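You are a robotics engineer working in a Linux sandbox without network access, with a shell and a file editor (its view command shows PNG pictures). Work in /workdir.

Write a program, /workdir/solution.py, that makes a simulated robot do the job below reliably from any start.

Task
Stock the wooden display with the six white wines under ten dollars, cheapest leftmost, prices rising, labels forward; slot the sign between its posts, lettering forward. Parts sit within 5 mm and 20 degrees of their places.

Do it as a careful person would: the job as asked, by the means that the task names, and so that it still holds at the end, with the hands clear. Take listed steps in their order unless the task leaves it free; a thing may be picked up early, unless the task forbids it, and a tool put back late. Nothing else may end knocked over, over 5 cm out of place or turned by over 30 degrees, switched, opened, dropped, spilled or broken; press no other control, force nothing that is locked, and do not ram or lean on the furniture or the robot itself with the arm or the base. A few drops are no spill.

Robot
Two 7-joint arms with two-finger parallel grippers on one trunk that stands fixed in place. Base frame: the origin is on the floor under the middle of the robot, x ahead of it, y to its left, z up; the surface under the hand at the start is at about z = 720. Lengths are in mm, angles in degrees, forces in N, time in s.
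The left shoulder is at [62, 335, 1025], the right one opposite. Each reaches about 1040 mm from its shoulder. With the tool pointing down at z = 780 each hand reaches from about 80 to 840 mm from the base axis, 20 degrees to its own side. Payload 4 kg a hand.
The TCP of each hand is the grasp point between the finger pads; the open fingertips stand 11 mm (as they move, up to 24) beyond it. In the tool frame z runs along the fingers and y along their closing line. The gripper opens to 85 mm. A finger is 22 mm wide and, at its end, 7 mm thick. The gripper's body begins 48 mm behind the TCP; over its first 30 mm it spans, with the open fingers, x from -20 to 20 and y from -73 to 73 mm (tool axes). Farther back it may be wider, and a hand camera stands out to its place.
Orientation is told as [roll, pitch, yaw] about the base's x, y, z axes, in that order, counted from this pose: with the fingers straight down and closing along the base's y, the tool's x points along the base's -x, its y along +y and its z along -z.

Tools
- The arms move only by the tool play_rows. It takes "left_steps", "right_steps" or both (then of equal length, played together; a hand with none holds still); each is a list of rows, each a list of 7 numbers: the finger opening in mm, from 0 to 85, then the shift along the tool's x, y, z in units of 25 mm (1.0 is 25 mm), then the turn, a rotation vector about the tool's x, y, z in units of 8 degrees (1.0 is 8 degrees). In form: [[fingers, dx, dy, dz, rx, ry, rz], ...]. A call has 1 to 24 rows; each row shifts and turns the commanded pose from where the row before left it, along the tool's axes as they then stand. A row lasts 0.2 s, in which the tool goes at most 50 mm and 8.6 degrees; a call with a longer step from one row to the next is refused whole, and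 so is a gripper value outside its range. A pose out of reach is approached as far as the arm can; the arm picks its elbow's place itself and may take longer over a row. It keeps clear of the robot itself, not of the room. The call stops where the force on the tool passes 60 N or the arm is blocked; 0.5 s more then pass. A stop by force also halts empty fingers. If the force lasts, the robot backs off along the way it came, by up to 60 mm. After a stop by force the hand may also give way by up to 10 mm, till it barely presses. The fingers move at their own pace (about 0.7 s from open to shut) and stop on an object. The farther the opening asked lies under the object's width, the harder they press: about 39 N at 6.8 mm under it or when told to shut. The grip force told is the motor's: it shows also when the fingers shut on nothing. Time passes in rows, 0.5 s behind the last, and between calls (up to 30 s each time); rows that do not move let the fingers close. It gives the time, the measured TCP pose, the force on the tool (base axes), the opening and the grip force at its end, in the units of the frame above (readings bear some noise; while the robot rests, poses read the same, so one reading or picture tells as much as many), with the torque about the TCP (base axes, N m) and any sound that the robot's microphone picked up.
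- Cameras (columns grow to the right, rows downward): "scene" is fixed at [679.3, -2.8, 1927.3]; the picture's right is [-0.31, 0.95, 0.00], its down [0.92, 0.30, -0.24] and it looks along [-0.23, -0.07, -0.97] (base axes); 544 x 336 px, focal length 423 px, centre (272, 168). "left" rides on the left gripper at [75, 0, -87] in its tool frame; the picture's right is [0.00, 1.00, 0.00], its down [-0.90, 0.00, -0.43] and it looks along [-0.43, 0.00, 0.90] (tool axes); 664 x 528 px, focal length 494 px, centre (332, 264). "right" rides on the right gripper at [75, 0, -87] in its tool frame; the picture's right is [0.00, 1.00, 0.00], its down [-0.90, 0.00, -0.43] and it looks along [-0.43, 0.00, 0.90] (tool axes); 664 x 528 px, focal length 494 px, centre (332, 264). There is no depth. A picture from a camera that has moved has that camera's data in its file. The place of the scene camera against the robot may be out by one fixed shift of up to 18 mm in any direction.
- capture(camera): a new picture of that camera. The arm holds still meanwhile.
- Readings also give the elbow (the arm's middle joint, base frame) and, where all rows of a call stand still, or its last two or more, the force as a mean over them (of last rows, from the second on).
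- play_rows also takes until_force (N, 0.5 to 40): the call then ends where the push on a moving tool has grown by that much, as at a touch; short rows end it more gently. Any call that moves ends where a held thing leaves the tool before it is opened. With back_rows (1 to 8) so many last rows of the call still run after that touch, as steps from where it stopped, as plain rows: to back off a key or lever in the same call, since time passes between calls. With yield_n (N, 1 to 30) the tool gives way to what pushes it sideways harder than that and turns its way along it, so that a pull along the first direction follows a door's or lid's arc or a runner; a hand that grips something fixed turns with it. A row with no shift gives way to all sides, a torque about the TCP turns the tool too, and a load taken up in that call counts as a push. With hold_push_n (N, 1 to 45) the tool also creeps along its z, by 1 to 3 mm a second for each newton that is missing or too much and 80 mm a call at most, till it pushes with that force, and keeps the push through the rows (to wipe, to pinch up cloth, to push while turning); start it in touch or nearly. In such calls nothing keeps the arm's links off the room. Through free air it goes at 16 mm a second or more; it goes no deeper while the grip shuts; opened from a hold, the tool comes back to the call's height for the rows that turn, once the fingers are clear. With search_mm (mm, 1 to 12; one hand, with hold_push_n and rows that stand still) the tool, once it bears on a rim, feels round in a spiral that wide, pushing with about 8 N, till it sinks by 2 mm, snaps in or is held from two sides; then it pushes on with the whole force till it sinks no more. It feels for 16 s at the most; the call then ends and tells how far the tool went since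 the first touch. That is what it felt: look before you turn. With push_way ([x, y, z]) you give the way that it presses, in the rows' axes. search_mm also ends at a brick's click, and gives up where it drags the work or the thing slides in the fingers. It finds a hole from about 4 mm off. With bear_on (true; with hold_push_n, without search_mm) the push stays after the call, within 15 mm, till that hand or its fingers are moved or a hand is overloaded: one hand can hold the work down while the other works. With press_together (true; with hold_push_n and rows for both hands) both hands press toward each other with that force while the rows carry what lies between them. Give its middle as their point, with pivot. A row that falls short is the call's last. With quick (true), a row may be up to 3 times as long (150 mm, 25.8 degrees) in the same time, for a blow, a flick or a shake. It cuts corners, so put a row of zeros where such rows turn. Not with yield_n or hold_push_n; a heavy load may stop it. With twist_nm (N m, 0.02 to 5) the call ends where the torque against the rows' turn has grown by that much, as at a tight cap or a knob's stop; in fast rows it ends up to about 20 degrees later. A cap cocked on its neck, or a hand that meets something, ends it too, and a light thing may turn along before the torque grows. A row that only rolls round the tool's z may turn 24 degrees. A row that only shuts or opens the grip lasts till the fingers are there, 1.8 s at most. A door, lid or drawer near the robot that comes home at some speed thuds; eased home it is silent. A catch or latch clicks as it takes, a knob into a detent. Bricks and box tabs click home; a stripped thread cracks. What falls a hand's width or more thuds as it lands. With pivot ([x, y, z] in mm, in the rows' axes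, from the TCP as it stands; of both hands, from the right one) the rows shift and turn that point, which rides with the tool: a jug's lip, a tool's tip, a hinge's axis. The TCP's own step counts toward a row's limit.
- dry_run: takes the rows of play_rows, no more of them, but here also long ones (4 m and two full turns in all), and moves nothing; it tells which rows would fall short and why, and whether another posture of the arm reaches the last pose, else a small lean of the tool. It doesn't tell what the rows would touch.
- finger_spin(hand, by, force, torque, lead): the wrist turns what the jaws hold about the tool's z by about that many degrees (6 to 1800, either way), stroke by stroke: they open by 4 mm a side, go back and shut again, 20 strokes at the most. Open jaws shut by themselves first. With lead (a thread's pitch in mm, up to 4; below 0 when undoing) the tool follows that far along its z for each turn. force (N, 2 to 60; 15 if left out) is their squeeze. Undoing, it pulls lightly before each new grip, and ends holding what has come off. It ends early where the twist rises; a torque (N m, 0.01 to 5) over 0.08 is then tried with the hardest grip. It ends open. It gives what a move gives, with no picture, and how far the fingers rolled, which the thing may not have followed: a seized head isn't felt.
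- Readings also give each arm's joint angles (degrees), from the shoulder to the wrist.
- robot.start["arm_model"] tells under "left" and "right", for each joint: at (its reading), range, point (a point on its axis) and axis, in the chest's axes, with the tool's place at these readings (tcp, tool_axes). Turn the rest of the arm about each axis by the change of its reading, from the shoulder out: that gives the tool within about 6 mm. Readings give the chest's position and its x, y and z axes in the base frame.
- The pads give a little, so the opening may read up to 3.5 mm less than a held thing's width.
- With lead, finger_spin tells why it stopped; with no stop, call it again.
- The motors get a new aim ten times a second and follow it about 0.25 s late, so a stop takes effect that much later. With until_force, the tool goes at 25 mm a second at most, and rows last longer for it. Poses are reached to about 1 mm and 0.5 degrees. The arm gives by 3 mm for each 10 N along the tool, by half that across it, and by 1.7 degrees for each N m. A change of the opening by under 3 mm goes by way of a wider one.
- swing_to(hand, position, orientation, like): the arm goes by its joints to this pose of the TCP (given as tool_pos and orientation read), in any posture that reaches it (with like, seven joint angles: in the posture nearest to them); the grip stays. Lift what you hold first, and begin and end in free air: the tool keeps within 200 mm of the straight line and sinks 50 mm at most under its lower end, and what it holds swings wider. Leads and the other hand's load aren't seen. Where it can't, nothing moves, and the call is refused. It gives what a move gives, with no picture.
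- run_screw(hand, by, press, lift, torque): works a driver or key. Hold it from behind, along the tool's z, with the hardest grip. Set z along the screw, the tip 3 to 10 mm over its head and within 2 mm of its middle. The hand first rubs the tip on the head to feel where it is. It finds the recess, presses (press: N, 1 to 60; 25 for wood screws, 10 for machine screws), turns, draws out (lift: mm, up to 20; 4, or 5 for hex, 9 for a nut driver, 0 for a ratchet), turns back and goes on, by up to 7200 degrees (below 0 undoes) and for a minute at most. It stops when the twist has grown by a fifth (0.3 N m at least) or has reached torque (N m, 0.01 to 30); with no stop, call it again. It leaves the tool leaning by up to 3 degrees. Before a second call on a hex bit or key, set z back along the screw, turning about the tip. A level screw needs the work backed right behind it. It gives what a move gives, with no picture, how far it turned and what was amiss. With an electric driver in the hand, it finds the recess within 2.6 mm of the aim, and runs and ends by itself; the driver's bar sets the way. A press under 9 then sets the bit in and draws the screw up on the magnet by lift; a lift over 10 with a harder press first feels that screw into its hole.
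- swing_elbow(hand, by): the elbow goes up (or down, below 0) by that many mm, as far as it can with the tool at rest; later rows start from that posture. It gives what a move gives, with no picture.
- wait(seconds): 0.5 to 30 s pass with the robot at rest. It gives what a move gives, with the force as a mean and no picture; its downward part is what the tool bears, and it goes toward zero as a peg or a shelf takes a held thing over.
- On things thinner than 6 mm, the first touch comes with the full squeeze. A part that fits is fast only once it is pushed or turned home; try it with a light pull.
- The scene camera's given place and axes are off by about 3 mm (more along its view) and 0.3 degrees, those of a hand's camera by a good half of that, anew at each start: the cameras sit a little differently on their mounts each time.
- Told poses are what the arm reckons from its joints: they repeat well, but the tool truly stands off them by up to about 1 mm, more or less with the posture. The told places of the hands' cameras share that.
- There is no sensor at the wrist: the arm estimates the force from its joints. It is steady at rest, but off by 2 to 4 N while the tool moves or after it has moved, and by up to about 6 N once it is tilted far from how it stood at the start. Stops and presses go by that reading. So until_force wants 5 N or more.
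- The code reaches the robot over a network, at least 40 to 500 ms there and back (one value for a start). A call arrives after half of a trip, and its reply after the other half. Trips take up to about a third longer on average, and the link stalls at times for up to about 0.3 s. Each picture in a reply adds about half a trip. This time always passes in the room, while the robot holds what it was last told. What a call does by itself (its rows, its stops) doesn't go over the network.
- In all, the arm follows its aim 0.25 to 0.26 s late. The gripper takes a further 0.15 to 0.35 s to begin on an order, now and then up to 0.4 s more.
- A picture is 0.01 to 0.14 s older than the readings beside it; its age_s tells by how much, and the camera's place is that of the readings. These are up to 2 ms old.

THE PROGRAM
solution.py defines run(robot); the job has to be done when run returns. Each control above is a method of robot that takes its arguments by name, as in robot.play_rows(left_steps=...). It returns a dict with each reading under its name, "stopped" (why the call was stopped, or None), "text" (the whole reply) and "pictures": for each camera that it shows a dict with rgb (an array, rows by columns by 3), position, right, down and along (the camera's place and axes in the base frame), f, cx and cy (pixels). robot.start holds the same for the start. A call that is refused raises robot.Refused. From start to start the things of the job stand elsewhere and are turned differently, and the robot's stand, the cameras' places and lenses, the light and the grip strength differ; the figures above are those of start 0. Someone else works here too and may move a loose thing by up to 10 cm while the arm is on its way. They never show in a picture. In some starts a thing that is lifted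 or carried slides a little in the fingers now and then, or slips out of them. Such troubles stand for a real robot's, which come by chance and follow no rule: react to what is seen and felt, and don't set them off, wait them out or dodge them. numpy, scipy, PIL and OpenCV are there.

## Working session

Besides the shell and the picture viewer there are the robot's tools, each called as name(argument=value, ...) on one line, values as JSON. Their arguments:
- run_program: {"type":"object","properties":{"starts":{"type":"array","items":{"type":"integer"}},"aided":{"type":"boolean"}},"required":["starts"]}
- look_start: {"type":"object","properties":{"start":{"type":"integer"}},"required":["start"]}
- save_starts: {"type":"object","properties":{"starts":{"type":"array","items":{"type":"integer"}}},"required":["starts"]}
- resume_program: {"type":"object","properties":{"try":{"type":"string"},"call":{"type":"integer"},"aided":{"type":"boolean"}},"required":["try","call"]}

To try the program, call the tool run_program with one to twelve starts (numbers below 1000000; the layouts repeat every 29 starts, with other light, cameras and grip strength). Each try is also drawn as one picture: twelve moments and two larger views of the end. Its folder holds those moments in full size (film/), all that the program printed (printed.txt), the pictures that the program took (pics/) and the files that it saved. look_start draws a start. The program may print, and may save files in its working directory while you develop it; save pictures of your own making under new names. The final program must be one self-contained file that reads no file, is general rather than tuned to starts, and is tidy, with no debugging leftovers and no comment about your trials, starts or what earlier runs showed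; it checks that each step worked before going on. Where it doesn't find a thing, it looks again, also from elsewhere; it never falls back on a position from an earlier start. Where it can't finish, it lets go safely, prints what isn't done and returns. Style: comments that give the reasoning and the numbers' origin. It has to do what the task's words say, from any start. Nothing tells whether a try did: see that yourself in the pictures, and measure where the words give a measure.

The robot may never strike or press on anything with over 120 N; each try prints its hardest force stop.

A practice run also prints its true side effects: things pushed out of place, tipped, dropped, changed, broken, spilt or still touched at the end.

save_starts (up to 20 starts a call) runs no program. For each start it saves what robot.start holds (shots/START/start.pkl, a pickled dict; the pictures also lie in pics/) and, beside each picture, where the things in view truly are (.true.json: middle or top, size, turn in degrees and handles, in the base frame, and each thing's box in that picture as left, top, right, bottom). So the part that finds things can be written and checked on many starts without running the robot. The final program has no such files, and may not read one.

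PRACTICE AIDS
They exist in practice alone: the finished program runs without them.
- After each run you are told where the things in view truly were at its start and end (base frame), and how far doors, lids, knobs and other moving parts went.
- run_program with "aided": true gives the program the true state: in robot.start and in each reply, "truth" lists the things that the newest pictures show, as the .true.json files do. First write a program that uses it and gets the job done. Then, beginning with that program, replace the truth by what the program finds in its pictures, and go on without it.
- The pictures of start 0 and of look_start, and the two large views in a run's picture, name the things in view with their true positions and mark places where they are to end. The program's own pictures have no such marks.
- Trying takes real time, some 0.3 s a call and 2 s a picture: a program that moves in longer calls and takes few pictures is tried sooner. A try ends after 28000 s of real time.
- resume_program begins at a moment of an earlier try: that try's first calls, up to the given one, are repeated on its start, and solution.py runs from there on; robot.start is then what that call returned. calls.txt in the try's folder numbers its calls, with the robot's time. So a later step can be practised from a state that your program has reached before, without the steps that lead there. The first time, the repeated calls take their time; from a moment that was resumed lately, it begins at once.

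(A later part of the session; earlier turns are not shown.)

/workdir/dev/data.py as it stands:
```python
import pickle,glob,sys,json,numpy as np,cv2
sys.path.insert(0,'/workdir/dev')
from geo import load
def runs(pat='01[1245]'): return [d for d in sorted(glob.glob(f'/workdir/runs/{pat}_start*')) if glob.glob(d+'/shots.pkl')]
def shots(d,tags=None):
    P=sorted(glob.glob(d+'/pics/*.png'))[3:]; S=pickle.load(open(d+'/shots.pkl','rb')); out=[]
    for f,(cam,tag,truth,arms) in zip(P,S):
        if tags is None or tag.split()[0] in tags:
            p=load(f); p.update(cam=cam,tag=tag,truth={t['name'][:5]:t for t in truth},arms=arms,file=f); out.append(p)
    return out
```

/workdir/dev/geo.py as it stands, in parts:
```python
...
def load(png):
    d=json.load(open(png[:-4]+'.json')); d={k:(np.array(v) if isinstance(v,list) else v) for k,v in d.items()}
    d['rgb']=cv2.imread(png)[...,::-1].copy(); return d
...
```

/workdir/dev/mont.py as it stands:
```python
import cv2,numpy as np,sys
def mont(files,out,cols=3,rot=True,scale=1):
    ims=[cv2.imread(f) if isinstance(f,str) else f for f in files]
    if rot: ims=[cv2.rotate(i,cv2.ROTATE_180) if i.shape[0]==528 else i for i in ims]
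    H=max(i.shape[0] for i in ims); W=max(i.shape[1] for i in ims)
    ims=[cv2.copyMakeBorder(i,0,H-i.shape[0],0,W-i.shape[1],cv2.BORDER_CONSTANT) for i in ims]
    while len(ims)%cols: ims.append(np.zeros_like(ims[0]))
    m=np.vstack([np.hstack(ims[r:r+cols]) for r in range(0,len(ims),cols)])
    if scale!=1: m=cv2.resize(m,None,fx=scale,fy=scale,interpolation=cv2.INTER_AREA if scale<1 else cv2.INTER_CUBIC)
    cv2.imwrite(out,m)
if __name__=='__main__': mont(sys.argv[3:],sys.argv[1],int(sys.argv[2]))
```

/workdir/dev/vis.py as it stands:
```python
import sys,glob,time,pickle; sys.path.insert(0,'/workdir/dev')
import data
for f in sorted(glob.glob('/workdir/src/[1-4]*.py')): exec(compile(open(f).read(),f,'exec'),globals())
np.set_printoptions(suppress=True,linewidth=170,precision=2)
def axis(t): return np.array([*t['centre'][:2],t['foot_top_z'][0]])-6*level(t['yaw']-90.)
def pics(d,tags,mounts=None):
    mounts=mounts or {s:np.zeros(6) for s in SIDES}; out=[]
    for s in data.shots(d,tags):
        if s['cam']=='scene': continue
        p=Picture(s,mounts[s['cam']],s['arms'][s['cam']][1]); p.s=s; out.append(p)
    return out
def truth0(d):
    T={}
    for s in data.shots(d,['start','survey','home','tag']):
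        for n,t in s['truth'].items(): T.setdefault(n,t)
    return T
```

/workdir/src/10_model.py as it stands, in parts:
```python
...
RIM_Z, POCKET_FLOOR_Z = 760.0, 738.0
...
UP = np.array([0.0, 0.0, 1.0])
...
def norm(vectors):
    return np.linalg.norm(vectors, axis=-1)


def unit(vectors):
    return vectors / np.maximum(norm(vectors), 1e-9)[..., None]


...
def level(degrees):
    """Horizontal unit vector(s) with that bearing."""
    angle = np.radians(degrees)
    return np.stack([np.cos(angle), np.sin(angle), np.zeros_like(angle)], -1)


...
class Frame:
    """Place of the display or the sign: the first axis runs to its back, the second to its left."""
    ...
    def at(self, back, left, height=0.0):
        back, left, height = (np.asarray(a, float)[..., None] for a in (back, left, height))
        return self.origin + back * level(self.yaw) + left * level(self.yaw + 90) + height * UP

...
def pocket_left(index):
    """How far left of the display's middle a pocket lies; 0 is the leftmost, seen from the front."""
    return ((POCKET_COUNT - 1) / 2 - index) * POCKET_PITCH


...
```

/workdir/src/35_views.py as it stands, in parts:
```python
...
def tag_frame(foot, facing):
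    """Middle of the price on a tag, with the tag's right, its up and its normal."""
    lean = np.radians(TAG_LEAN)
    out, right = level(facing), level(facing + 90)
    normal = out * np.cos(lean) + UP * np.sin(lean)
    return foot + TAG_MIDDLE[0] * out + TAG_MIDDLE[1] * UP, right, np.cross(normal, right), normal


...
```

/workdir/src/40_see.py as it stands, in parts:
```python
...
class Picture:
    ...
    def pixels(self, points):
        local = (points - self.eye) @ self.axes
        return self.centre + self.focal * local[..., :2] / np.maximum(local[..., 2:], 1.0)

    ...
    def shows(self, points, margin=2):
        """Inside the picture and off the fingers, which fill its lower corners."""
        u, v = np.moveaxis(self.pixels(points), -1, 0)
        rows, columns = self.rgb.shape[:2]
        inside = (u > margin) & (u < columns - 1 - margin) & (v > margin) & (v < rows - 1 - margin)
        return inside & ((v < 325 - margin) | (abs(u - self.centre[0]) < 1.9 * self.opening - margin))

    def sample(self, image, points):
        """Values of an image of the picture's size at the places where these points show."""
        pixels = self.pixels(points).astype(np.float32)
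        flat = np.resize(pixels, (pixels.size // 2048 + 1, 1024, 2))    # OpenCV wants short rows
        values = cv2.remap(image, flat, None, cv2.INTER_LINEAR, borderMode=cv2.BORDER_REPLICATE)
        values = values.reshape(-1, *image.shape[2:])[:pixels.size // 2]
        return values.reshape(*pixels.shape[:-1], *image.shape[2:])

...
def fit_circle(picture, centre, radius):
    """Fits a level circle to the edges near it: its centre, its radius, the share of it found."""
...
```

View /workdir/tmp/a.png

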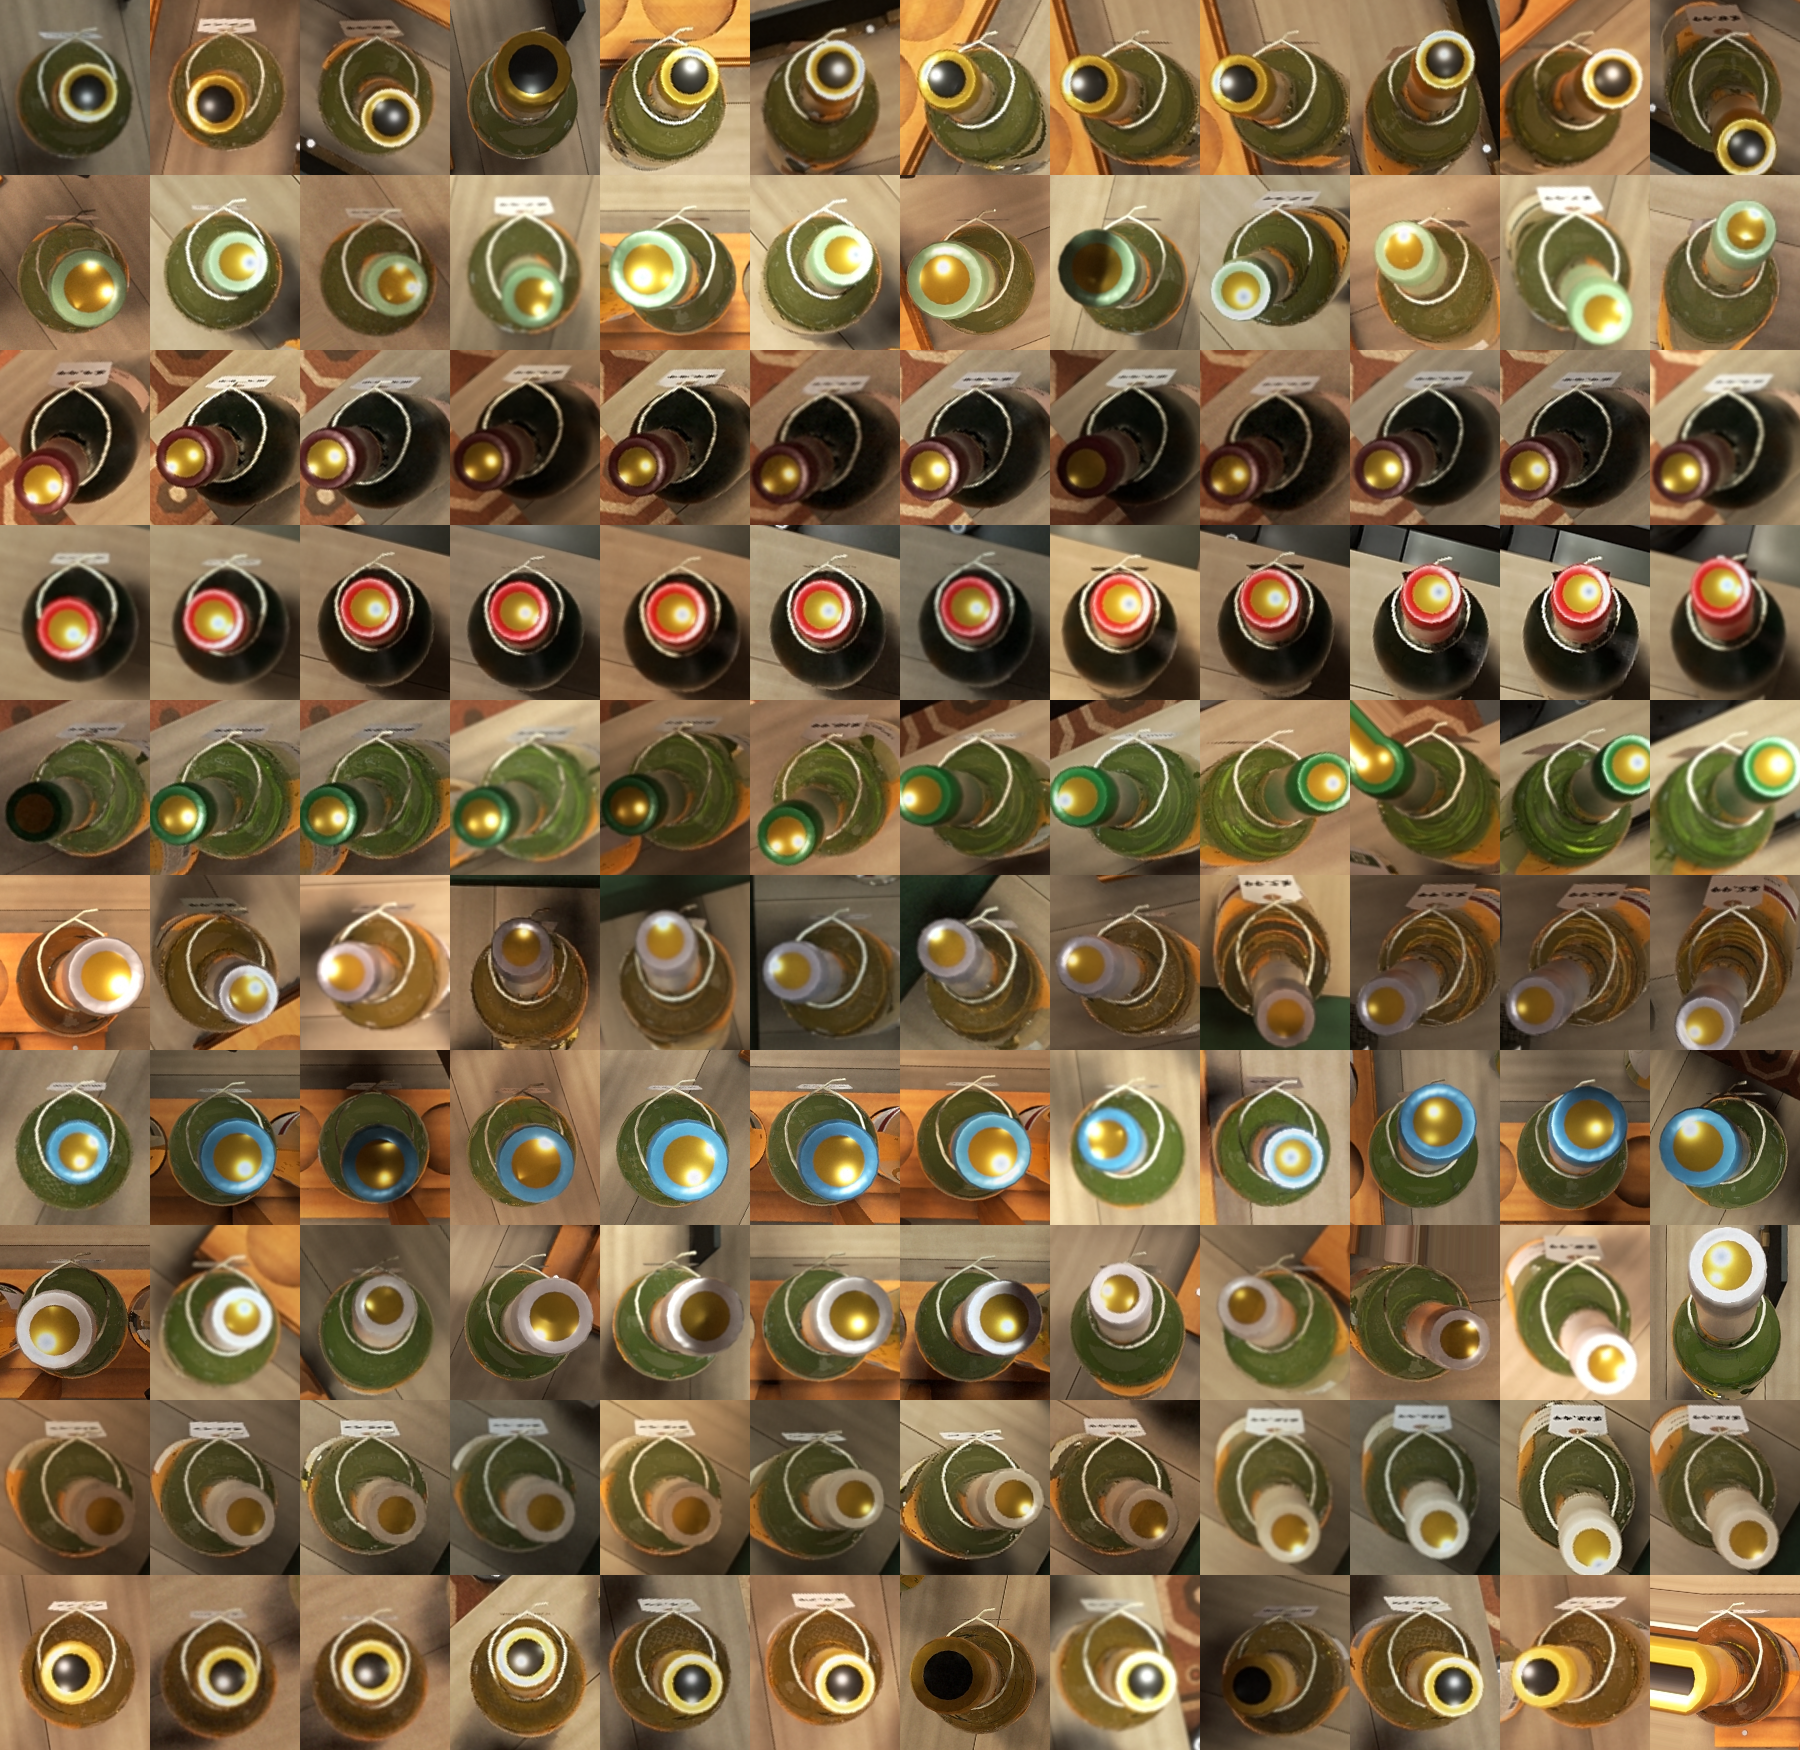

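```bash
cd /workdir; cat > tmp/t5.py <<'E'
import sys; sys.path.insert(0,'dev')
from vis import *
OBS={}
for d in data.runs():
    T=truth0(d); tops={k:axis(t)+296*UP for k,t in T.items() if k!='chalk'}
    D=Frame(np.array([*T['chalk']['centre'][:2],0.])+[210,0,0],0.); obs=[]
    for p in pics(d,['survey','home','pre','tag']):
        tp=tops if p.s['tag'][:3]!='pre' else {n:tops[n] for n in [p.s['tag'][4:]] if n in p.s['truth'] and norm(axis(p.s['truth'][n])+296*UP-tops[n])<2}
        for k,t in tp.items():
            if not p.shows(t,20) or unit(p.eye-t)[2]<.6: continue
            c,r,sh=fit_circle(p,t,DISC_RADIUS); c,r,sh=fit_circle(p,c,DISC_RADIUS);c,r,sh=fit_circle(p,c,DISC_RADIUS)
            if sh>.8: obs.append((p.s['tag'][:3],p.s['cam'],p.told_eye,p.told_axes,p.focal,k,p.pixels(c),CAP_Z,r,sh))
        if p.s['tag'][:3]=='pre': continue
        for k in range(6):
            t=D.at(0,pocket_left(k),RIM_Z)
            if not p.shows(t,20) or unit(p.eye-t)[2]<.6: continue
            c,r,sh=fit_circle(p,t,40.)
            if sh>.7: obs.append((p.s['tag'][:3],p.s['cam'],p.told_eye,p.told_axes,p.focal,k,p.pixels(c),RIM_Z,r,sh))
    OBS[d]=(obs,tops,D)
    print(d[-11:],len(obs),'r',np.percentile([o[8] for o in obs if o[7]==RIM_Z],[5,50,95]),np.percentile([o[8] for o in obs if o[7]==CAP_Z],[5,50,95]))
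pickle.dump({d:(o,t,D.origin) for d,(o,t,D) in OBS.items()},open('tmp/obs.pkl','wb'))
E
python3 tmp/t5.py
cat > tmp/t6.py <<'E'
import sys; sys.path.insert(0,'dev')
from vis import *
OBS=pickle.load(open('tmp/obs.pkl','rb'))
for extra in (0,1):
  for d,(obs,tops,D0) in OBS.items():
    obs=[o for o in obs if o[0] in sys.argv[1:]]
    names=sorted({o[5] for o in obs if o[7]==CAP_Z})
    def res(x,raw=False):
        out=[]
        for tag,cam,eye,ax,f,k,px,z,r,sh in obs:
            m=x[:8] if cam=='left' else x[8:16]
            A=ax@Rotation.from_rotvec(m[3:6],degrees=True).as_matrix(); e=eye+ax@m[:3]
            q=(px-[331.5,263.5])/f; q=q*(1+extra*m[6]/100+extra*m[7]/100*(q@q))
            ray=A@[*q,1]; P=e+ray*(z-e[2])/ray[2]
            L=x[19+2*names.index(k):][:2] if z==CAP_Z else Frame(np.array([*x[16:18],0]),x[18]).at(0,pocket_left(k))[:2]
            out.append(P[:2]-L)
        if raw: return np.array(out)
        return np.r_[np.ravel(out)/.5,x[:16]/np.tile([1.5,1.5,2.5,.15,.15,.15,1,2],2)]
    x0=np.r_[np.zeros(16),D0[:2],0,np.ravel([tops[n][:2] for n in names])]
    x=optimize.least_squares(res,x0,loss='soft_l1',f_scale=2).x
    r=res(x,True); e=(x-x0)[19:].reshape(-1,2); isc=np.array([o[7]==CAP_Z for o in obs])
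    print(d[-11:],'rms cap %.2f pk %.2f'%(np.sqrt((r[isc]**2).mean()),np.sqrt((r[~isc]**2).mean())),'disp',(x-x0)[16:19],'caps',e.mean(0),e.std(0),'L',x[:6+2*extra].round(1),'R',x[8:14+2*extra].round(1))
E
python3 tmp/t6.py sur hom
```

```text
011_start10 59 r [39.69 39.89 40.03] [9.04 9.21 9.93]
011_start11 70 r [39.79 40.02 40.24] [9.12 9.28 9.78]
011_start16 61 r [39.46 39.73 39.8 ] [8.83 9.09 9.86]
/011_start5 67 r [39.5  39.73 39.9 ] [8.84 9.06 9.83]
/011_start6 67 r [39.46 39.63 39.88] [8.72 8.98 9.88]
/011_start7 64 r [39.77 39.99 40.16] [9.01 9.23 9.44]
012_start16 73 r [39.48 39.72 39.88] [8.84 9.13 9.86]
/014_start5 76 r [39.5  39.76 39.94] [8.84 9.14 9.79]
015_start11 79 r [39.79 39.92 40.3 ] [9.11 9.3  9.76]
015_start14 70 r [39.61 39.82 39.95] [8.98 9.15 9.63]
015_start17 72 r [39.63 39.79 40.06] [8.85 9.23 9.8 ]
015_start35 77 r [39.41 39.59 39.82] [8.85 9.06 9.71]
015_start39 72 r [39.65 39.78 39.99] [8.89 9.15 9.45]
015_start42 74 r [39.71 39.92 40.12] [8.92 9.25 9.69]
015_start48 81 r [39.52 39.94 40.17] [8.95 9.13 9.72]
/015_start7 73 r [39.79 40.02 40.19] [9.17 9.31 9.47]
011_start10 rms cap 0.17 pk 0.54 disp [-0.42 -0.37 -0.03] caps [-0.1   0.06] [0.44 0.6 ] L [-0.2 -0.4 -0.9 -0.1 -0.3 -0. ] R [-0.7  0.2 -0.3 -0.   0.3  0.3]
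011_start11 rms cap 0.15 pk 0.20 disp [-0.3  -0.66 -0.01] caps [-0.2  -0.21] [0.27 0.28] L [-1.3  0.4 -0.3 -0.1  0.1  0.1] R [-0.3  0.   5.1  0.  -0.1 -0. ]
011_start16 rms cap 0.25 pk 0.35 disp [-0.52  0.07  0.04] caps [-0.38  0.72] [0.67 0.44] L [-0.9  0.5 -2.6  0.1 -0.   0. ] R [-2.   1.4 -0.6  0.  -0.3  0.2]
/011_start5 rms cap 0.27 pk 0.58 disp [-0.64 -0.57 -0.1 ] caps [-0.33 -0.22] [0.73 0.55] L [ 1.3 -0.2 -0.4  0.1 -0.1  0.2] R [-0.4  1.  -0.3  0.1 -0.2  0.1]
/011_start6 rms cap 0.29 pk 0.51 disp [ 1.25  0.54 -0.05] caps [1.11 0.32] [0.24 0.53] L [ 0.6  0.1 -2.2 -0.  -0.1  0.3] R [ 1.4  0.2 -1.   0.1 -0.1  0. ]
/011_start7 rms cap 0.21 pk 0.34 disp [1.02 0.97 0.  ] caps [0.81 0.87] [0.5  0.66] L [ 1.4 -0.4 -1.  -0.   0.1 -0.2] R [-2.3  0.4  2.3 -0.   0.4  0. ]
012_start16 rms cap 0.18 pk 0.27 disp [-0.46 -0.28  0.07] caps [-0.46  0.21] [0.44 0.42] L [-0.3  0.4 -2.7  0.2 -0.1  0.1] R [-0.6  1.7 -0.8  0.  -0.4  0.2]
/014_start5 rms cap 0.29 pk 0.64 disp [-0.98 -0.66 -0.1 ] caps [-0.64 -0.25] [0.76 0.51] L [ 1.3 -0.  -0.2  0.1 -0.   0.2] R [-0.6  1.2 -0.1  0.1 -0.2  0. ]
015_start11 rms cap 0.13 pk 0.15 disp [-0.26 -0.66  0.  ] caps [-0.27 -0.09] [0.32 0.3 ] L [-1.6  0.3 -0.5 -0.1  0.1  0. ] R [-0.4 -0.   5.  -0.  -0.1 -0. ]
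015_start14 rms cap 0.12 pk 0.33 disp [-0.18 -0.14 -0.06] caps [ 0.06 -0.09] [0.39 0.59] L [ 0.1  0.1 -1.7 -0.1 -0.1 -0. ] R [-1.5  1.2 -1.   0.1 -0.  -0.1]
015_start17 rms cap 0.17 pk 0.18 disp [ 0.15  0.21 -0.02] caps [0.06 0.32] [0.42 0.46] L [-0.7  0.  -2.1  0.1  0.   0. ] R [-1.2  0.5  2.5 -0.1 -0.1  0. ]
015_start35 rms cap 0.21 pk 0.28 disp [ 0.72 -0.65  0.04] caps [ 0.44 -0.03] [0.53 0.5 ] L [-0.1 -1.4 -3.4  0.  -0.1 -0. ] R [-0.8 -0.1 -0.6  0.   0.  -0. ]
015_start39 rms cap 0.30 pk 0.39 disp [-1.39 -0.22 -0.04] caps [-0.68 -0.73] [0.65 0.62] L [ 3.9  0.8  2.  -0.  -0.   0.3] R [ 1.2 -0.3 -1.8  0.2  0.1 -0.3]
015_start42 rms cap 0.15 pk 0.27 disp [-0.5  -1.25 -0.03] caps [-0.04 -0.22] [0.4  0.43] L [-0.3  0.9  0.6 -0.  -0.2  0.1] R [-0.5  0.2 -0.3  0.1  0.1  0.1]
015_start48 rms cap 0.14 pk 0.20 disp [ 0.2   0.13 -0.03] caps [0.15 0.16] [0.34 0.29] L [ 0.   0.8 -2.8  0.1 -0.1 -0. ] R [ 0.2  1.2  3.7  0.   0.2 -0.2]
/015_start7 rms cap 0.24 pk 0.27 disp [0.92 1.29 0.02] caps [0.8  0.98] [0.67 0.55] L [ 0.9 -0.1 -0.4 -0.   0.2 -0.2] R [-2.1  0.4  2.1 -0.   0.3 -0. ]
011_start10 rms cap 0.12 pk 0.53 disp [-0.39 -0.43 -0.04] caps [-0.11  0.09] [0.43 0.67] L [-0.2 -0.3  1.  -0.1 -0.3 -0.   0.4 -0.2] R [-1.   0.   0.  -0.1  0.3  0.3 -0.   0.3]
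011_start11 rms cap 0.14 pk 0.19 disp [-0.29 -0.67 -0.02] caps [-0.21 -0.25] [0.26 0.29] L [-1.1  0.2  0.9 -0.1  0.1  0.1  0.2  0. ] R [-0.2  0.1  5.   0.  -0.1 -0.   0.  -0.1]
011_start16 rms cap 0.17 pk 0.34 disp [-0.41  0.08  0.04] caps [-0.37  0.54] [0.57 0.38] L [-0.4 -0.   0.3  0.1 -0.1  0.   0.6  0.1] R [-1.8  1.3  1.8  0.  -0.3  0.2  0.5 -0.2]
/011_start5 rms cap 0.25 pk 0.56 disp [-0.64 -0.65 -0.12] caps [-0.36 -0.2 ] [0.76 0.54] L [ 1.3 -0.4  1.3  0.  -0.1  0.2  0.5 -0.5] R [-0.4  1.1 -0.5  0.1 -0.2  0.1  0.  -0.2]
/011_start6 rms cap 0.24 pk 0.47 disp [ 1.33  0.46 -0.06] caps [0.95 0.31] [0.14 0.51] L [ 0.6  0.2  0.3 -0.  -0.1  0.3  0.8 -0.9] R [ 1.4  0.2  0.4  0.1 -0.1  0.   0.3 -0.2]
/011_start7 rms cap 0.19 pk 0.32 disp [0.98 1.   0.  ] caps [0.71 0.63] [0.52 0.53] L [ 1.5 -0.3  0.6 -0.   0.1 -0.2  0.4 -0.2] R [-1.1  0.7  2.1 -0.   0.2  0.   0.2 -1.1]
012_start16 rms cap 0.17 pk 0.27 disp [-0.41 -0.26  0.06] caps [-0.42  0.13] [0.42 0.4 ] L [-0.1  0.  -1.1  0.1 -0.1  0.1  0.3  0. ] R [-0.6  1.5  0.7  0.  -0.4  0.2  0.3 -0.1]
/014_start5 rms cap 0.28 pk 0.63 disp [-0.94 -0.73 -0.11] caps [-0.63 -0.24] [0.75 0.51] L [ 1.2 -0.1  0.9  0.1 -0.   0.2  0.3 -0.3] R [-0.7  1.3 -0.9  0.1 -0.2  0.  -0.2 -0. ]
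015_start11 rms cap 0.12 pk 0.14 disp [-0.24 -0.64  0.  ] caps [-0.25 -0.13] [0.29 0.3 ] L [-1.3  0.2  0.2 -0.1  0.1  0.   0.1  0.3] R [-0.4  0.   5.1 -0.  -0.1 -0.   0.  -0.1]
015_start14 rms cap 0.12 pk 0.31 disp [-0.2  -0.19 -0.07] caps [-0.01 -0.06] [0.39 0.59] L [-0.2  0.2 -0.6 -0.  -0.1 -0.   0.4 -0.8] R [-1.6  1.3 -0.5  0.1 -0.  -0.1  0.1  0. ]
015_start17 rms cap 0.15 pk 0.16 disp [ 0.16  0.25 -0.02] caps [0.15 0.22] [0.34 0.48] L [-0.4 -0.3 -0.3  0.  -0.   0.   0.3  0.1] R [-1.   0.5  3.4 -0.1 -0.1  0.   0.3 -0.4]
015_start35 rms cap 0.18 pk 0.26 disp [ 0.74 -0.69  0.04] caps [ 0.41 -0.03] [0.52 0.46] L [ 0.  -1.5 -1.9  0.  -0.1 -0.   0.4 -0.3] R [-1.  -0.2  1.   0.   0.  -0.   0.3 -0. ]
015_start39 rms cap 0.17 pk 0.38 disp [-1.33 -0.3  -0.05] caps [-0.73 -0.58] [0.51 0.49] L [ 3.2  1.   2.4 -0.   0.1  0.3  0.2 -0.6] R [ 0.8 -0.8  1.4  0.1  0.2 -0.3  0.5  0.5]
015_start42 rms cap 0.13 pk 0.25 disp [-0.55 -1.22 -0.03] caps [-0.12 -0.3 ] [0.39 0.41] L [-0.5  0.9  1.4 -0.  -0.2  0.1  0.2 -0.2] R [ 0.   0.4  0.1  0.1  0.1  0.1  0.2 -0.8]
015_start48 rms cap 0.11 pk 0.19 disp [ 0.23  0.12 -0.03] caps [0.22 0.13] [0.36 0.37] L [-0.2  0.4  0.2  0.1 -0.1 -0.   0.6 -0.3] R [ 0.3  1.2  2.8  0.   0.2 -0.2 -0.1 -0.2]
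/015_start7 rms cap 0.25 pk 0.27 disp [0.91 1.3  0.02] caps [0.74 0.81] [0.69 0.51] L [ 1.2 -0.1  1.1 -0.   0.1 -0.2  0.3 -0. ] R [-1.5  0.5  2.  -0.   0.3 -0.   0.1 -0.5]
```

```bash
cd /workdir; cat > tmp/t7.py <<'E'
import sys; sys.path.insert(0,'dev')
from vis import *
from mont import mont
phis=np.arange(0,360,15.); R,H=np.meshgrid(np.arange(10,46,.5),np.arange(240,190,-.5))
acc={}; 
for d in data.runs('015'):
    T=truth0(d)
    for p in pics(d,['survey','home','pre','tag']):
        b=np.log(p.rgb.min(-1)+np.float32(20)); 
        for n,t in (T if p.s['tag'][:3]!='pre' else {k:v for k,v in p.s['truth'].items() if k==p.s['tag'][4:]}).items():
            if n=='chalk': continue
            f=axis(t); fa=t['yaw']-90.
            if not p.shows(f+296*UP,15) or unit(p.eye-f-296*UP)[2]<.6: continue
            c,r,sh=fit_circle(p,f+296*UP,9.2); c,r,sh=fit_circle(p,c,9.2)
            if sh<.8: continue
            f=c-296*UP; k=max(3,int(5*494/norm(p.eye-f-210*UP))//2*2+1)
            th=cv2.morphologyEx(b,cv2.MORPH_TOPHAT,cv2.getStructuringElement(cv2.MORPH_ELLIPSE,(k,k)))
            P=f+R[None,...,None]*level(fa+phis)[:,None,None]+H[None,...,None]*UP
            v=p.sample(th,P); m=p.shows(P)
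            a=acc.setdefault(n,[0,0]); a[0]=a[0]+np.minimum(v,1)*m; a[1]=a[1]+m
tot=sum(a[0] for a in acc.values())/np.maximum(sum(a[1] for a in acc.values()),1)
for k,ph in enumerate(phis):
    i=np.unravel_index(np.argmax(ndimage.gaussian_filter(tot[k],1)),R.shape); s=f'{ph:4.0f} r {R[i]:.1f} h {H[i]:.1f} v {tot[k][i]:.2f} |'
    for n,a in acc.items():
        t=a[0][k]/np.maximum(a[1][k],1); i=np.unravel_index(np.argmax(ndimage.gaussian_filter(t,1)),R.shape); s+=f' {R[i]:.0f},{H[i]:.0f}'
    print(s)
mont([cv2.cvtColor(np.uint8(np.clip(t*400,0,255)),cv2.COLOR_GRAY2BGR) for t in tot],'tmp/a.png',12,rot=False,scale=2)
E
python3 tmp/t7.py
```

```text
   0 r 38.5 h 200.0 v 0.43 | 38,199 38,201 38,200 38,190 26,203 38,200 38,201 38,196 38,196 38,190
  15 r 34.5 h 204.0 v 0.60 | 34,204 34,204 34,204 34,204 28,203 34,208 35,203 34,203 35,204 34,209
  30 r 32.0 h 206.5 v 0.66 | 32,208 32,206 32,206 32,206 32,210 32,208 32,206 32,206 32,206 32,208
  45 r 29.5 h 209.0 v 0.70 | 29,210 30,208 30,209 30,211 32,196 30,210 30,210 30,209 30,208 33,194
  60 r 26.5 h 213.5 v 0.70 | 26,214 26,212 26,214 26,212 26,213 26,212 26,214 26,212 26,212 24,219
  75 r 23.0 h 216.0 v 0.61 | 22,216 23,216 23,216 23,217 23,217 20,206 23,217 23,216 23,215 31,190
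  90 r 20.5 h 219.0 v 0.58 | 20,219 20,218 20,220 20,218 20,220 16,206 20,220 20,218 20,217 10,223
 105 r 19.0 h 221.0 v 0.59 | 19,220 19,220 19,222 19,222 20,224 14,207 19,222 20,221 20,221 10,220
 120 r 18.5 h 224.0 v 0.54 | 18,224 18,222 18,225 18,225 18,226 14,212 18,224 18,222 18,222 10,220
 135 r 17.5 h 225.0 v 0.52 | 18,224 18,225 18,226 18,221 18,226 16,218 18,226 18,222 18,224 21,196
 150 r 17.5 h 227.0 v 0.49 | 17,225 17,226 17,226 18,190 17,226 18,228 17,227 18,228 18,224 17,226
 165 r 17.0 h 227.0 v 0.44 | 18,232 17,228 18,229 36,190 17,228 16,220 17,228 18,227 18,226 16,240
 180 r 17.0 h 227.5 v 0.48 | 17,228 17,227 17,228 36,192 17,228 18,229 17,229 18,228 18,228 17,226
 195 r 17.0 h 227.0 v 0.47 | 17,226 17,228 17,228 36,192 10,204 14,206 17,228 18,228 17,226 17,226
 210 r 17.5 h 228.0 v 0.50 | 17,226 17,227 17,228 36,192 17,226 17,225 18,230 18,228 18,228 18,228
 225 r 17.5 h 226.0 v 0.51 | 18,225 18,226 18,226 36,190 18,226 14,190 18,226 18,224 18,225 18,226
 240 r 18.0 h 223.0 v 0.53 | 18,226 18,223 18,224 26,190 18,222 18,224 18,224 18,224 18,226 18,222
 255 r 19.0 h 221.5 v 0.56 | 19,221 19,222 19,222 24,190 20,237 20,227 19,222 19,220 20,224 19,220
 270 r 20.5 h 219.5 v 0.57 | 20,220 20,219 20,220 23,204 20,234 24,236 20,218 20,221 20,218 20,218
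 285 r 23.0 h 216.0 v 0.64 | 22,216 23,216 22,216 27,192 22,220 22,214 23,216 23,216 23,215 23,216
 300 r 26.0 h 212.5 v 0.69 | 26,212 26,212 26,214 26,216 26,210 23,203 26,214 26,212 26,212 26,211
 315 r 29.5 h 209.5 v 0.71 | 30,211 30,209 29,210 29,212 32,196 26,196 30,210 30,209 30,208 29,206
 330 r 32.0 h 206.5 v 0.69 | 32,206 32,206 32,206 32,209 33,190 31,200 32,206 32,207 32,207 29,190
 345 r 34.5 h 203.5 v 0.64 | 34,204 34,204 34,204 34,204 42,216 34,202 35,203 34,203 34,203 35,206
```

```bash
cd /workdir; cat > tmp/t8.py <<'E'
import sys; sys.path.insert(0,'dev')
from vis import *
from mont import mont
ims={}
V,U=np.meshgrid(np.arange(48,-32,-.4),np.arange(-28,28,.4),indexing='ij')
for d in data.runs():
    T=truth0(d)
    for p in pics(d,['tag']):
        n=p.s['tag'][4:]; t=T[n]
        m,r,u,nn=tag_frame(axis(t),t['yaw']-90.)
        im=p.sample(p.rgb,m+U[...,None]*r+V[...,None]*u)[...,::-1].copy()
        cv2.putText(im,'%.1f'%(494*(unit(p.eye-m)@nn)/norm(p.eye-m)),(0,12),0,.4,(0,255,255))
        ims.setdefault(n,[]).append(im)
L=[]
for n in sorted(ims): print(n,len(ims[n])); L+=(ims[n]*13)[:13]
mont(L,'tmp/a.png',13,rot=False)
E
python3 tmp/t8.py
```

```text
chard 10
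cheni 9
gamay 7
merlo 10
musca 14
pinot 8
riesl 13
sauvi 10
semil 15
viogn 10
```

View /workdir/tmp/a.png

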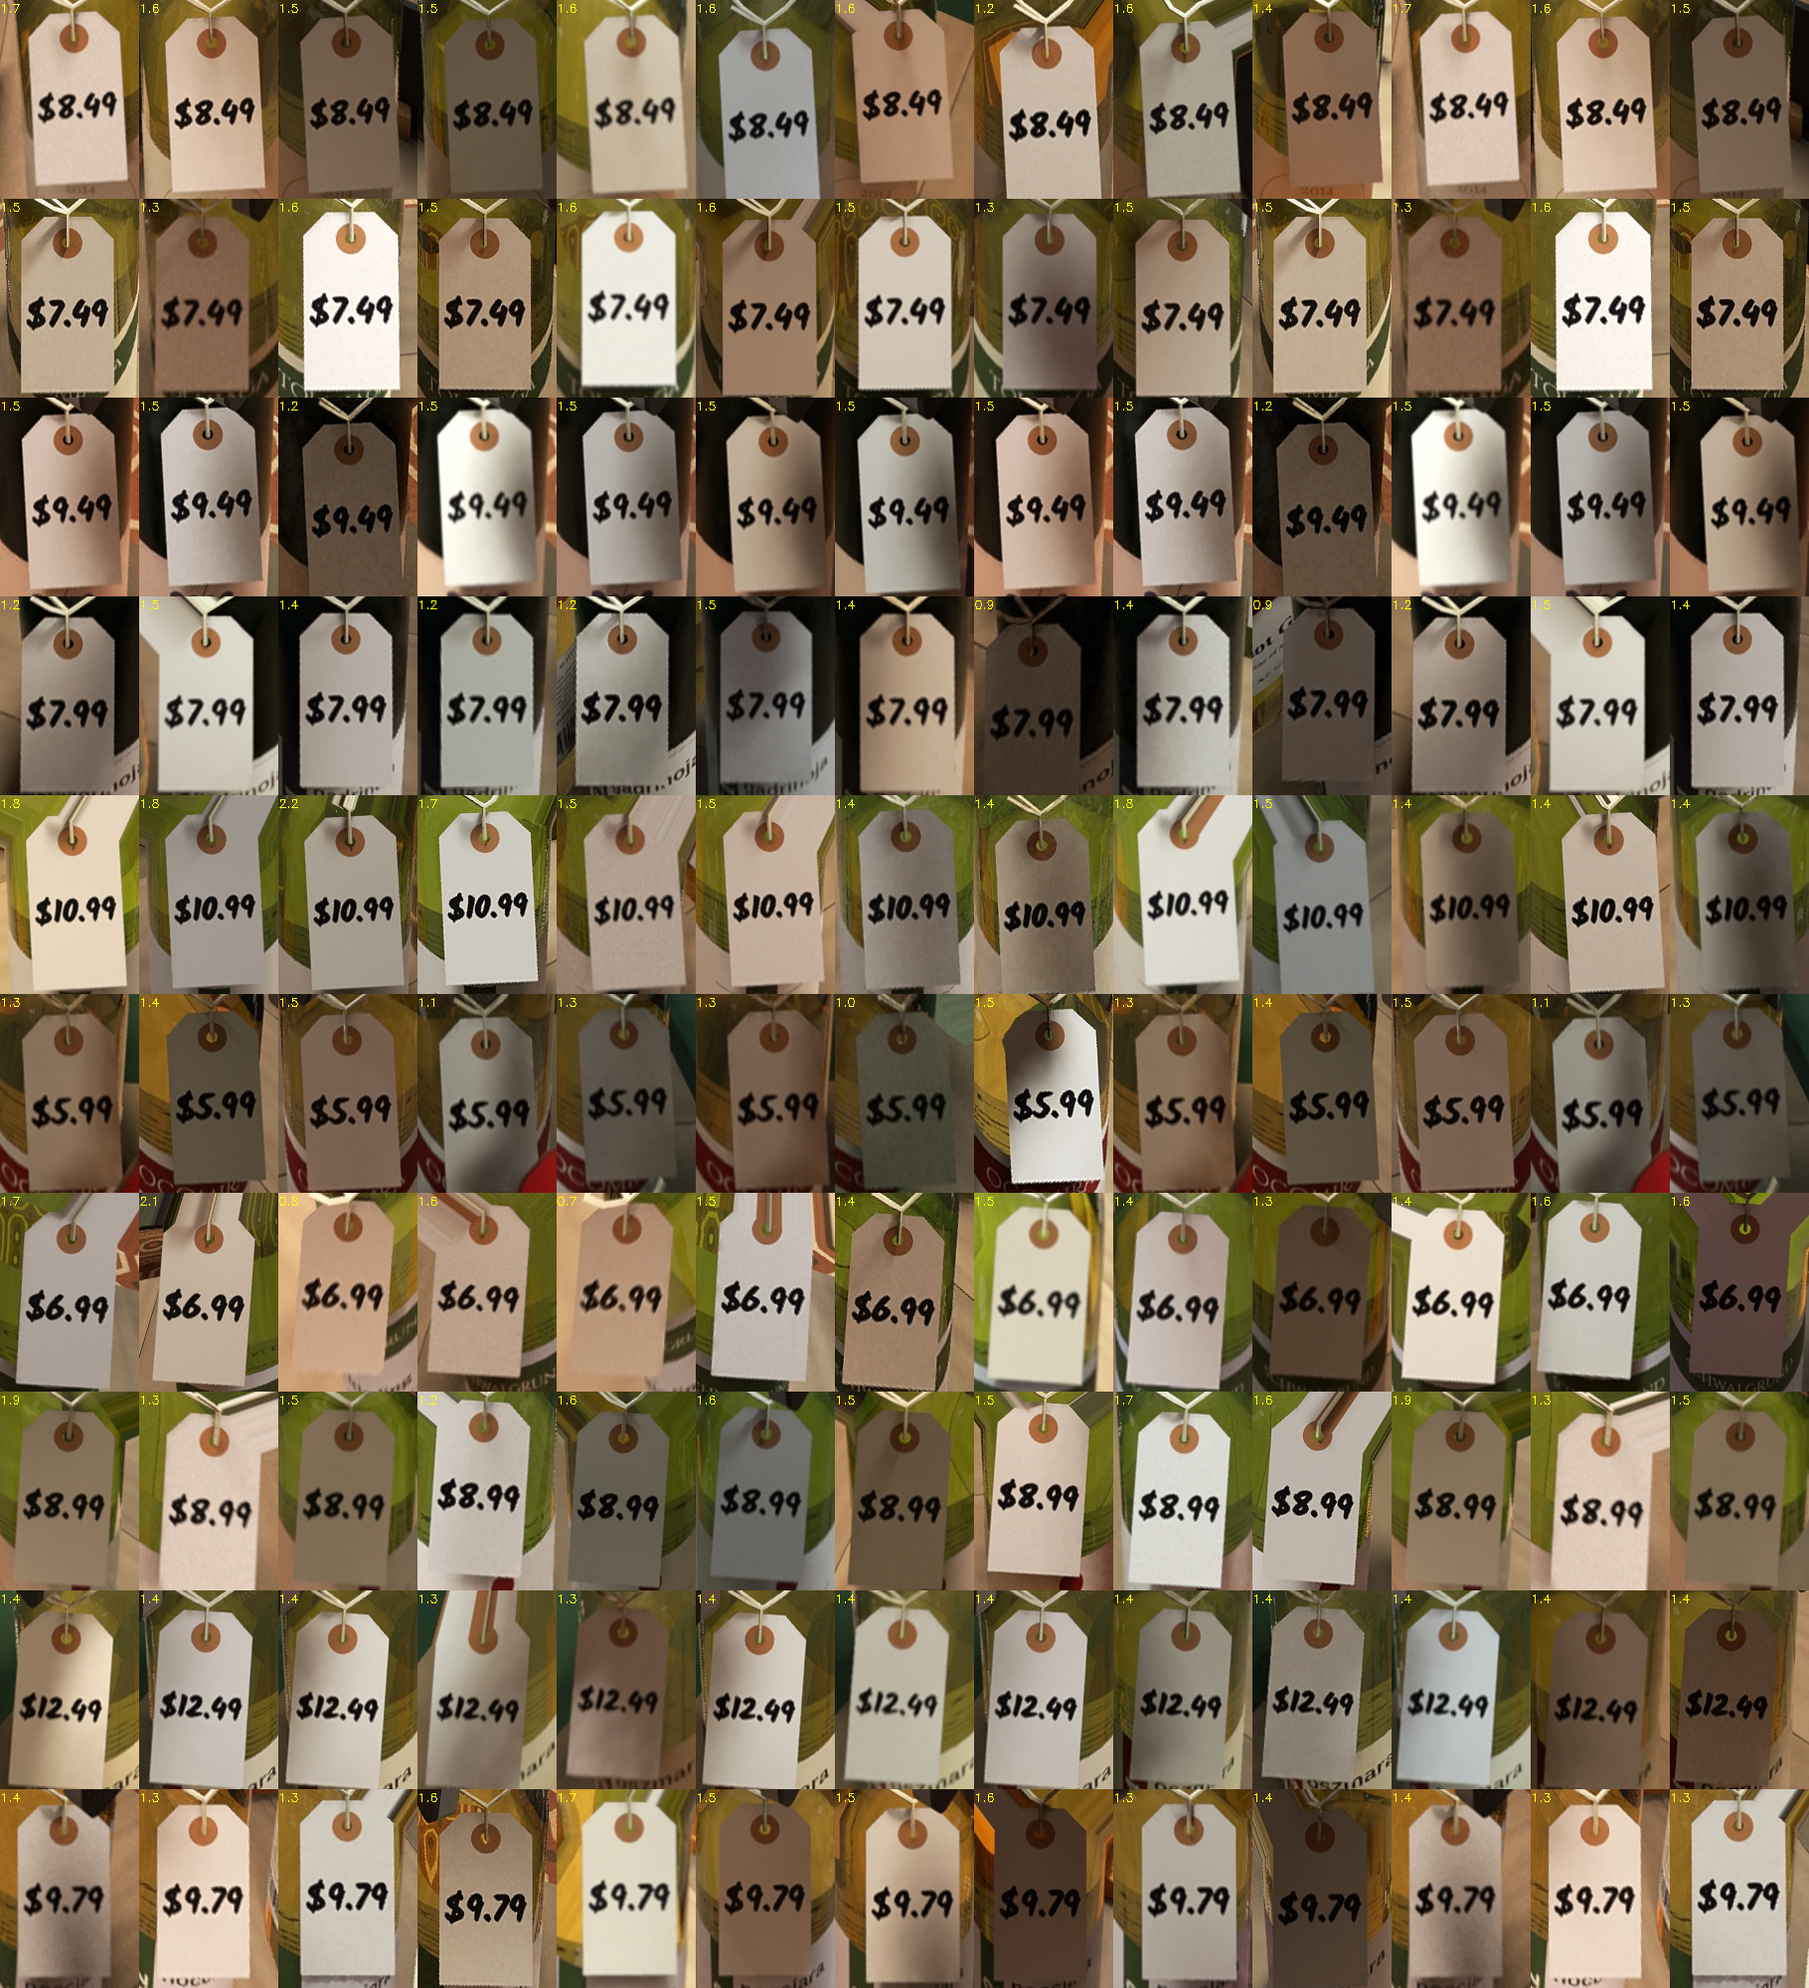

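```bash
cd /workdir; cat > tmp/t9.py <<'E'
import sys; sys.path.insert(0,'dev')
from vis import *
from mont import mont
ims={}
c=.1
V,U=np.meshgrid(np.arange(14,-14,-c),np.arange(-24,24,c),indexing='ij')
for d in data.runs():
    T=truth0(d)
    for p in pics(d,['tag']):
        n=p.s['tag'][4:]; t=T[n]
        m,r,u,nn=tag_frame(axis(t),t['yaw']-90.)
        g=p.sample(np.float32(p.rgb).mean(-1),m+U[...,None]*r+V[...,None]*u)
        paper=cv2.morphologyEx(cv2.GaussianBlur(g,None,2),cv2.MORPH_CLOSE,np.ones((51,51)))
        ink=np.clip(1-g/paper,0,1)
        ims.setdefault(n,[]).append(ink)
out={}
for n,L in ims.items():
    ref=L[2]; 
    # centre and level the reference
    lab,k=ndimage.label(cv2.dilate(np.uint8(ref>.5),np.ones((5,31)))); big=(lab==lab[140,240-60])&(ref>.5)
    y,x=np.nonzero(big); box=(x.min()-10,x.max()+10,y.min()-10,y.max()+10)
    mask=np.zeros_like(ref); mask[box[2]:box[3],box[0]:box[1]]=1
    for it in range(2):
        tpl=ref[box[2]:box[3],box[0]:box[1]].copy(); A=[];Ws=[]
        for im in L:
            r=cv2.matchTemplate(cv2.copyMakeBorder(im,30,30,30,30,0),tpl,cv2.TM_CCOEFF_NORMED); yy,xx=np.unravel_index(r.argmax(),r.shape)
            W=np.float32([[1,0,xx-30],[0,1,yy-30]])
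            cc,W=cv2.findTransformECC(tpl,im,W,cv2.MOTION_AFFINE,(3,100,1e-5),None,5)
            W[:,2]-=W[:,:2]@[box[0],box[2]]; Ws.append(W)
            a=cv2.warpAffine(im,W,im.shape[::-1],flags=cv2.WARP_INVERSE_MAP|1); A.append((np.abs(np.gradient(a*mask)).max(),a))
        A.sort(key=lambda a:-a[0]); ref=np.mean([a for _,a in A[:6]],0)
    Wm=np.mean(Ws,0); ref=cv2.warpAffine(ref*mask,Wm,ref.shape[::-1])
    out[n]=ref; y,x=np.nonzero(ref>.5); print(n,x.min()*c-24,x.max()*c-24,14-y.min()*c,14-y.max()*c)
pickle.dump(out,open('tmp/avg.pkl','wb'))
L=[]
for n,r in out.items():
    im=cv2.cvtColor(np.uint8(255-255*r),8); im=cv2.resize(im[50:230,50:430],None,fx=2,fy=2)
    L.append(im)
mont(L,'tmp/a.png',2,rot=False)
E
python3 tmp/t9.py
```

```text
Traceback (most recent call last):
  File "/workdir/tmp/t9.py", line 26, in <module>
    r=cv2.matchTemplate(cv2.copyMakeBorder(im,30,30,30,30,0),tpl,cv2.TM_CCOEFF_NORMED); yy,xx=np.unravel_index(r.argmax(),r.shape)
cv2.error: OpenCV(4.12.0) /io/opencv/modules/imgproc/src/templmatch.cpp:587: error: (-215:Assertion failed) corr.rows <= img.rows + templ.rows - 1 && corr.cols <= img.cols + templ.cols - 1 in function 'crossCorr'
```

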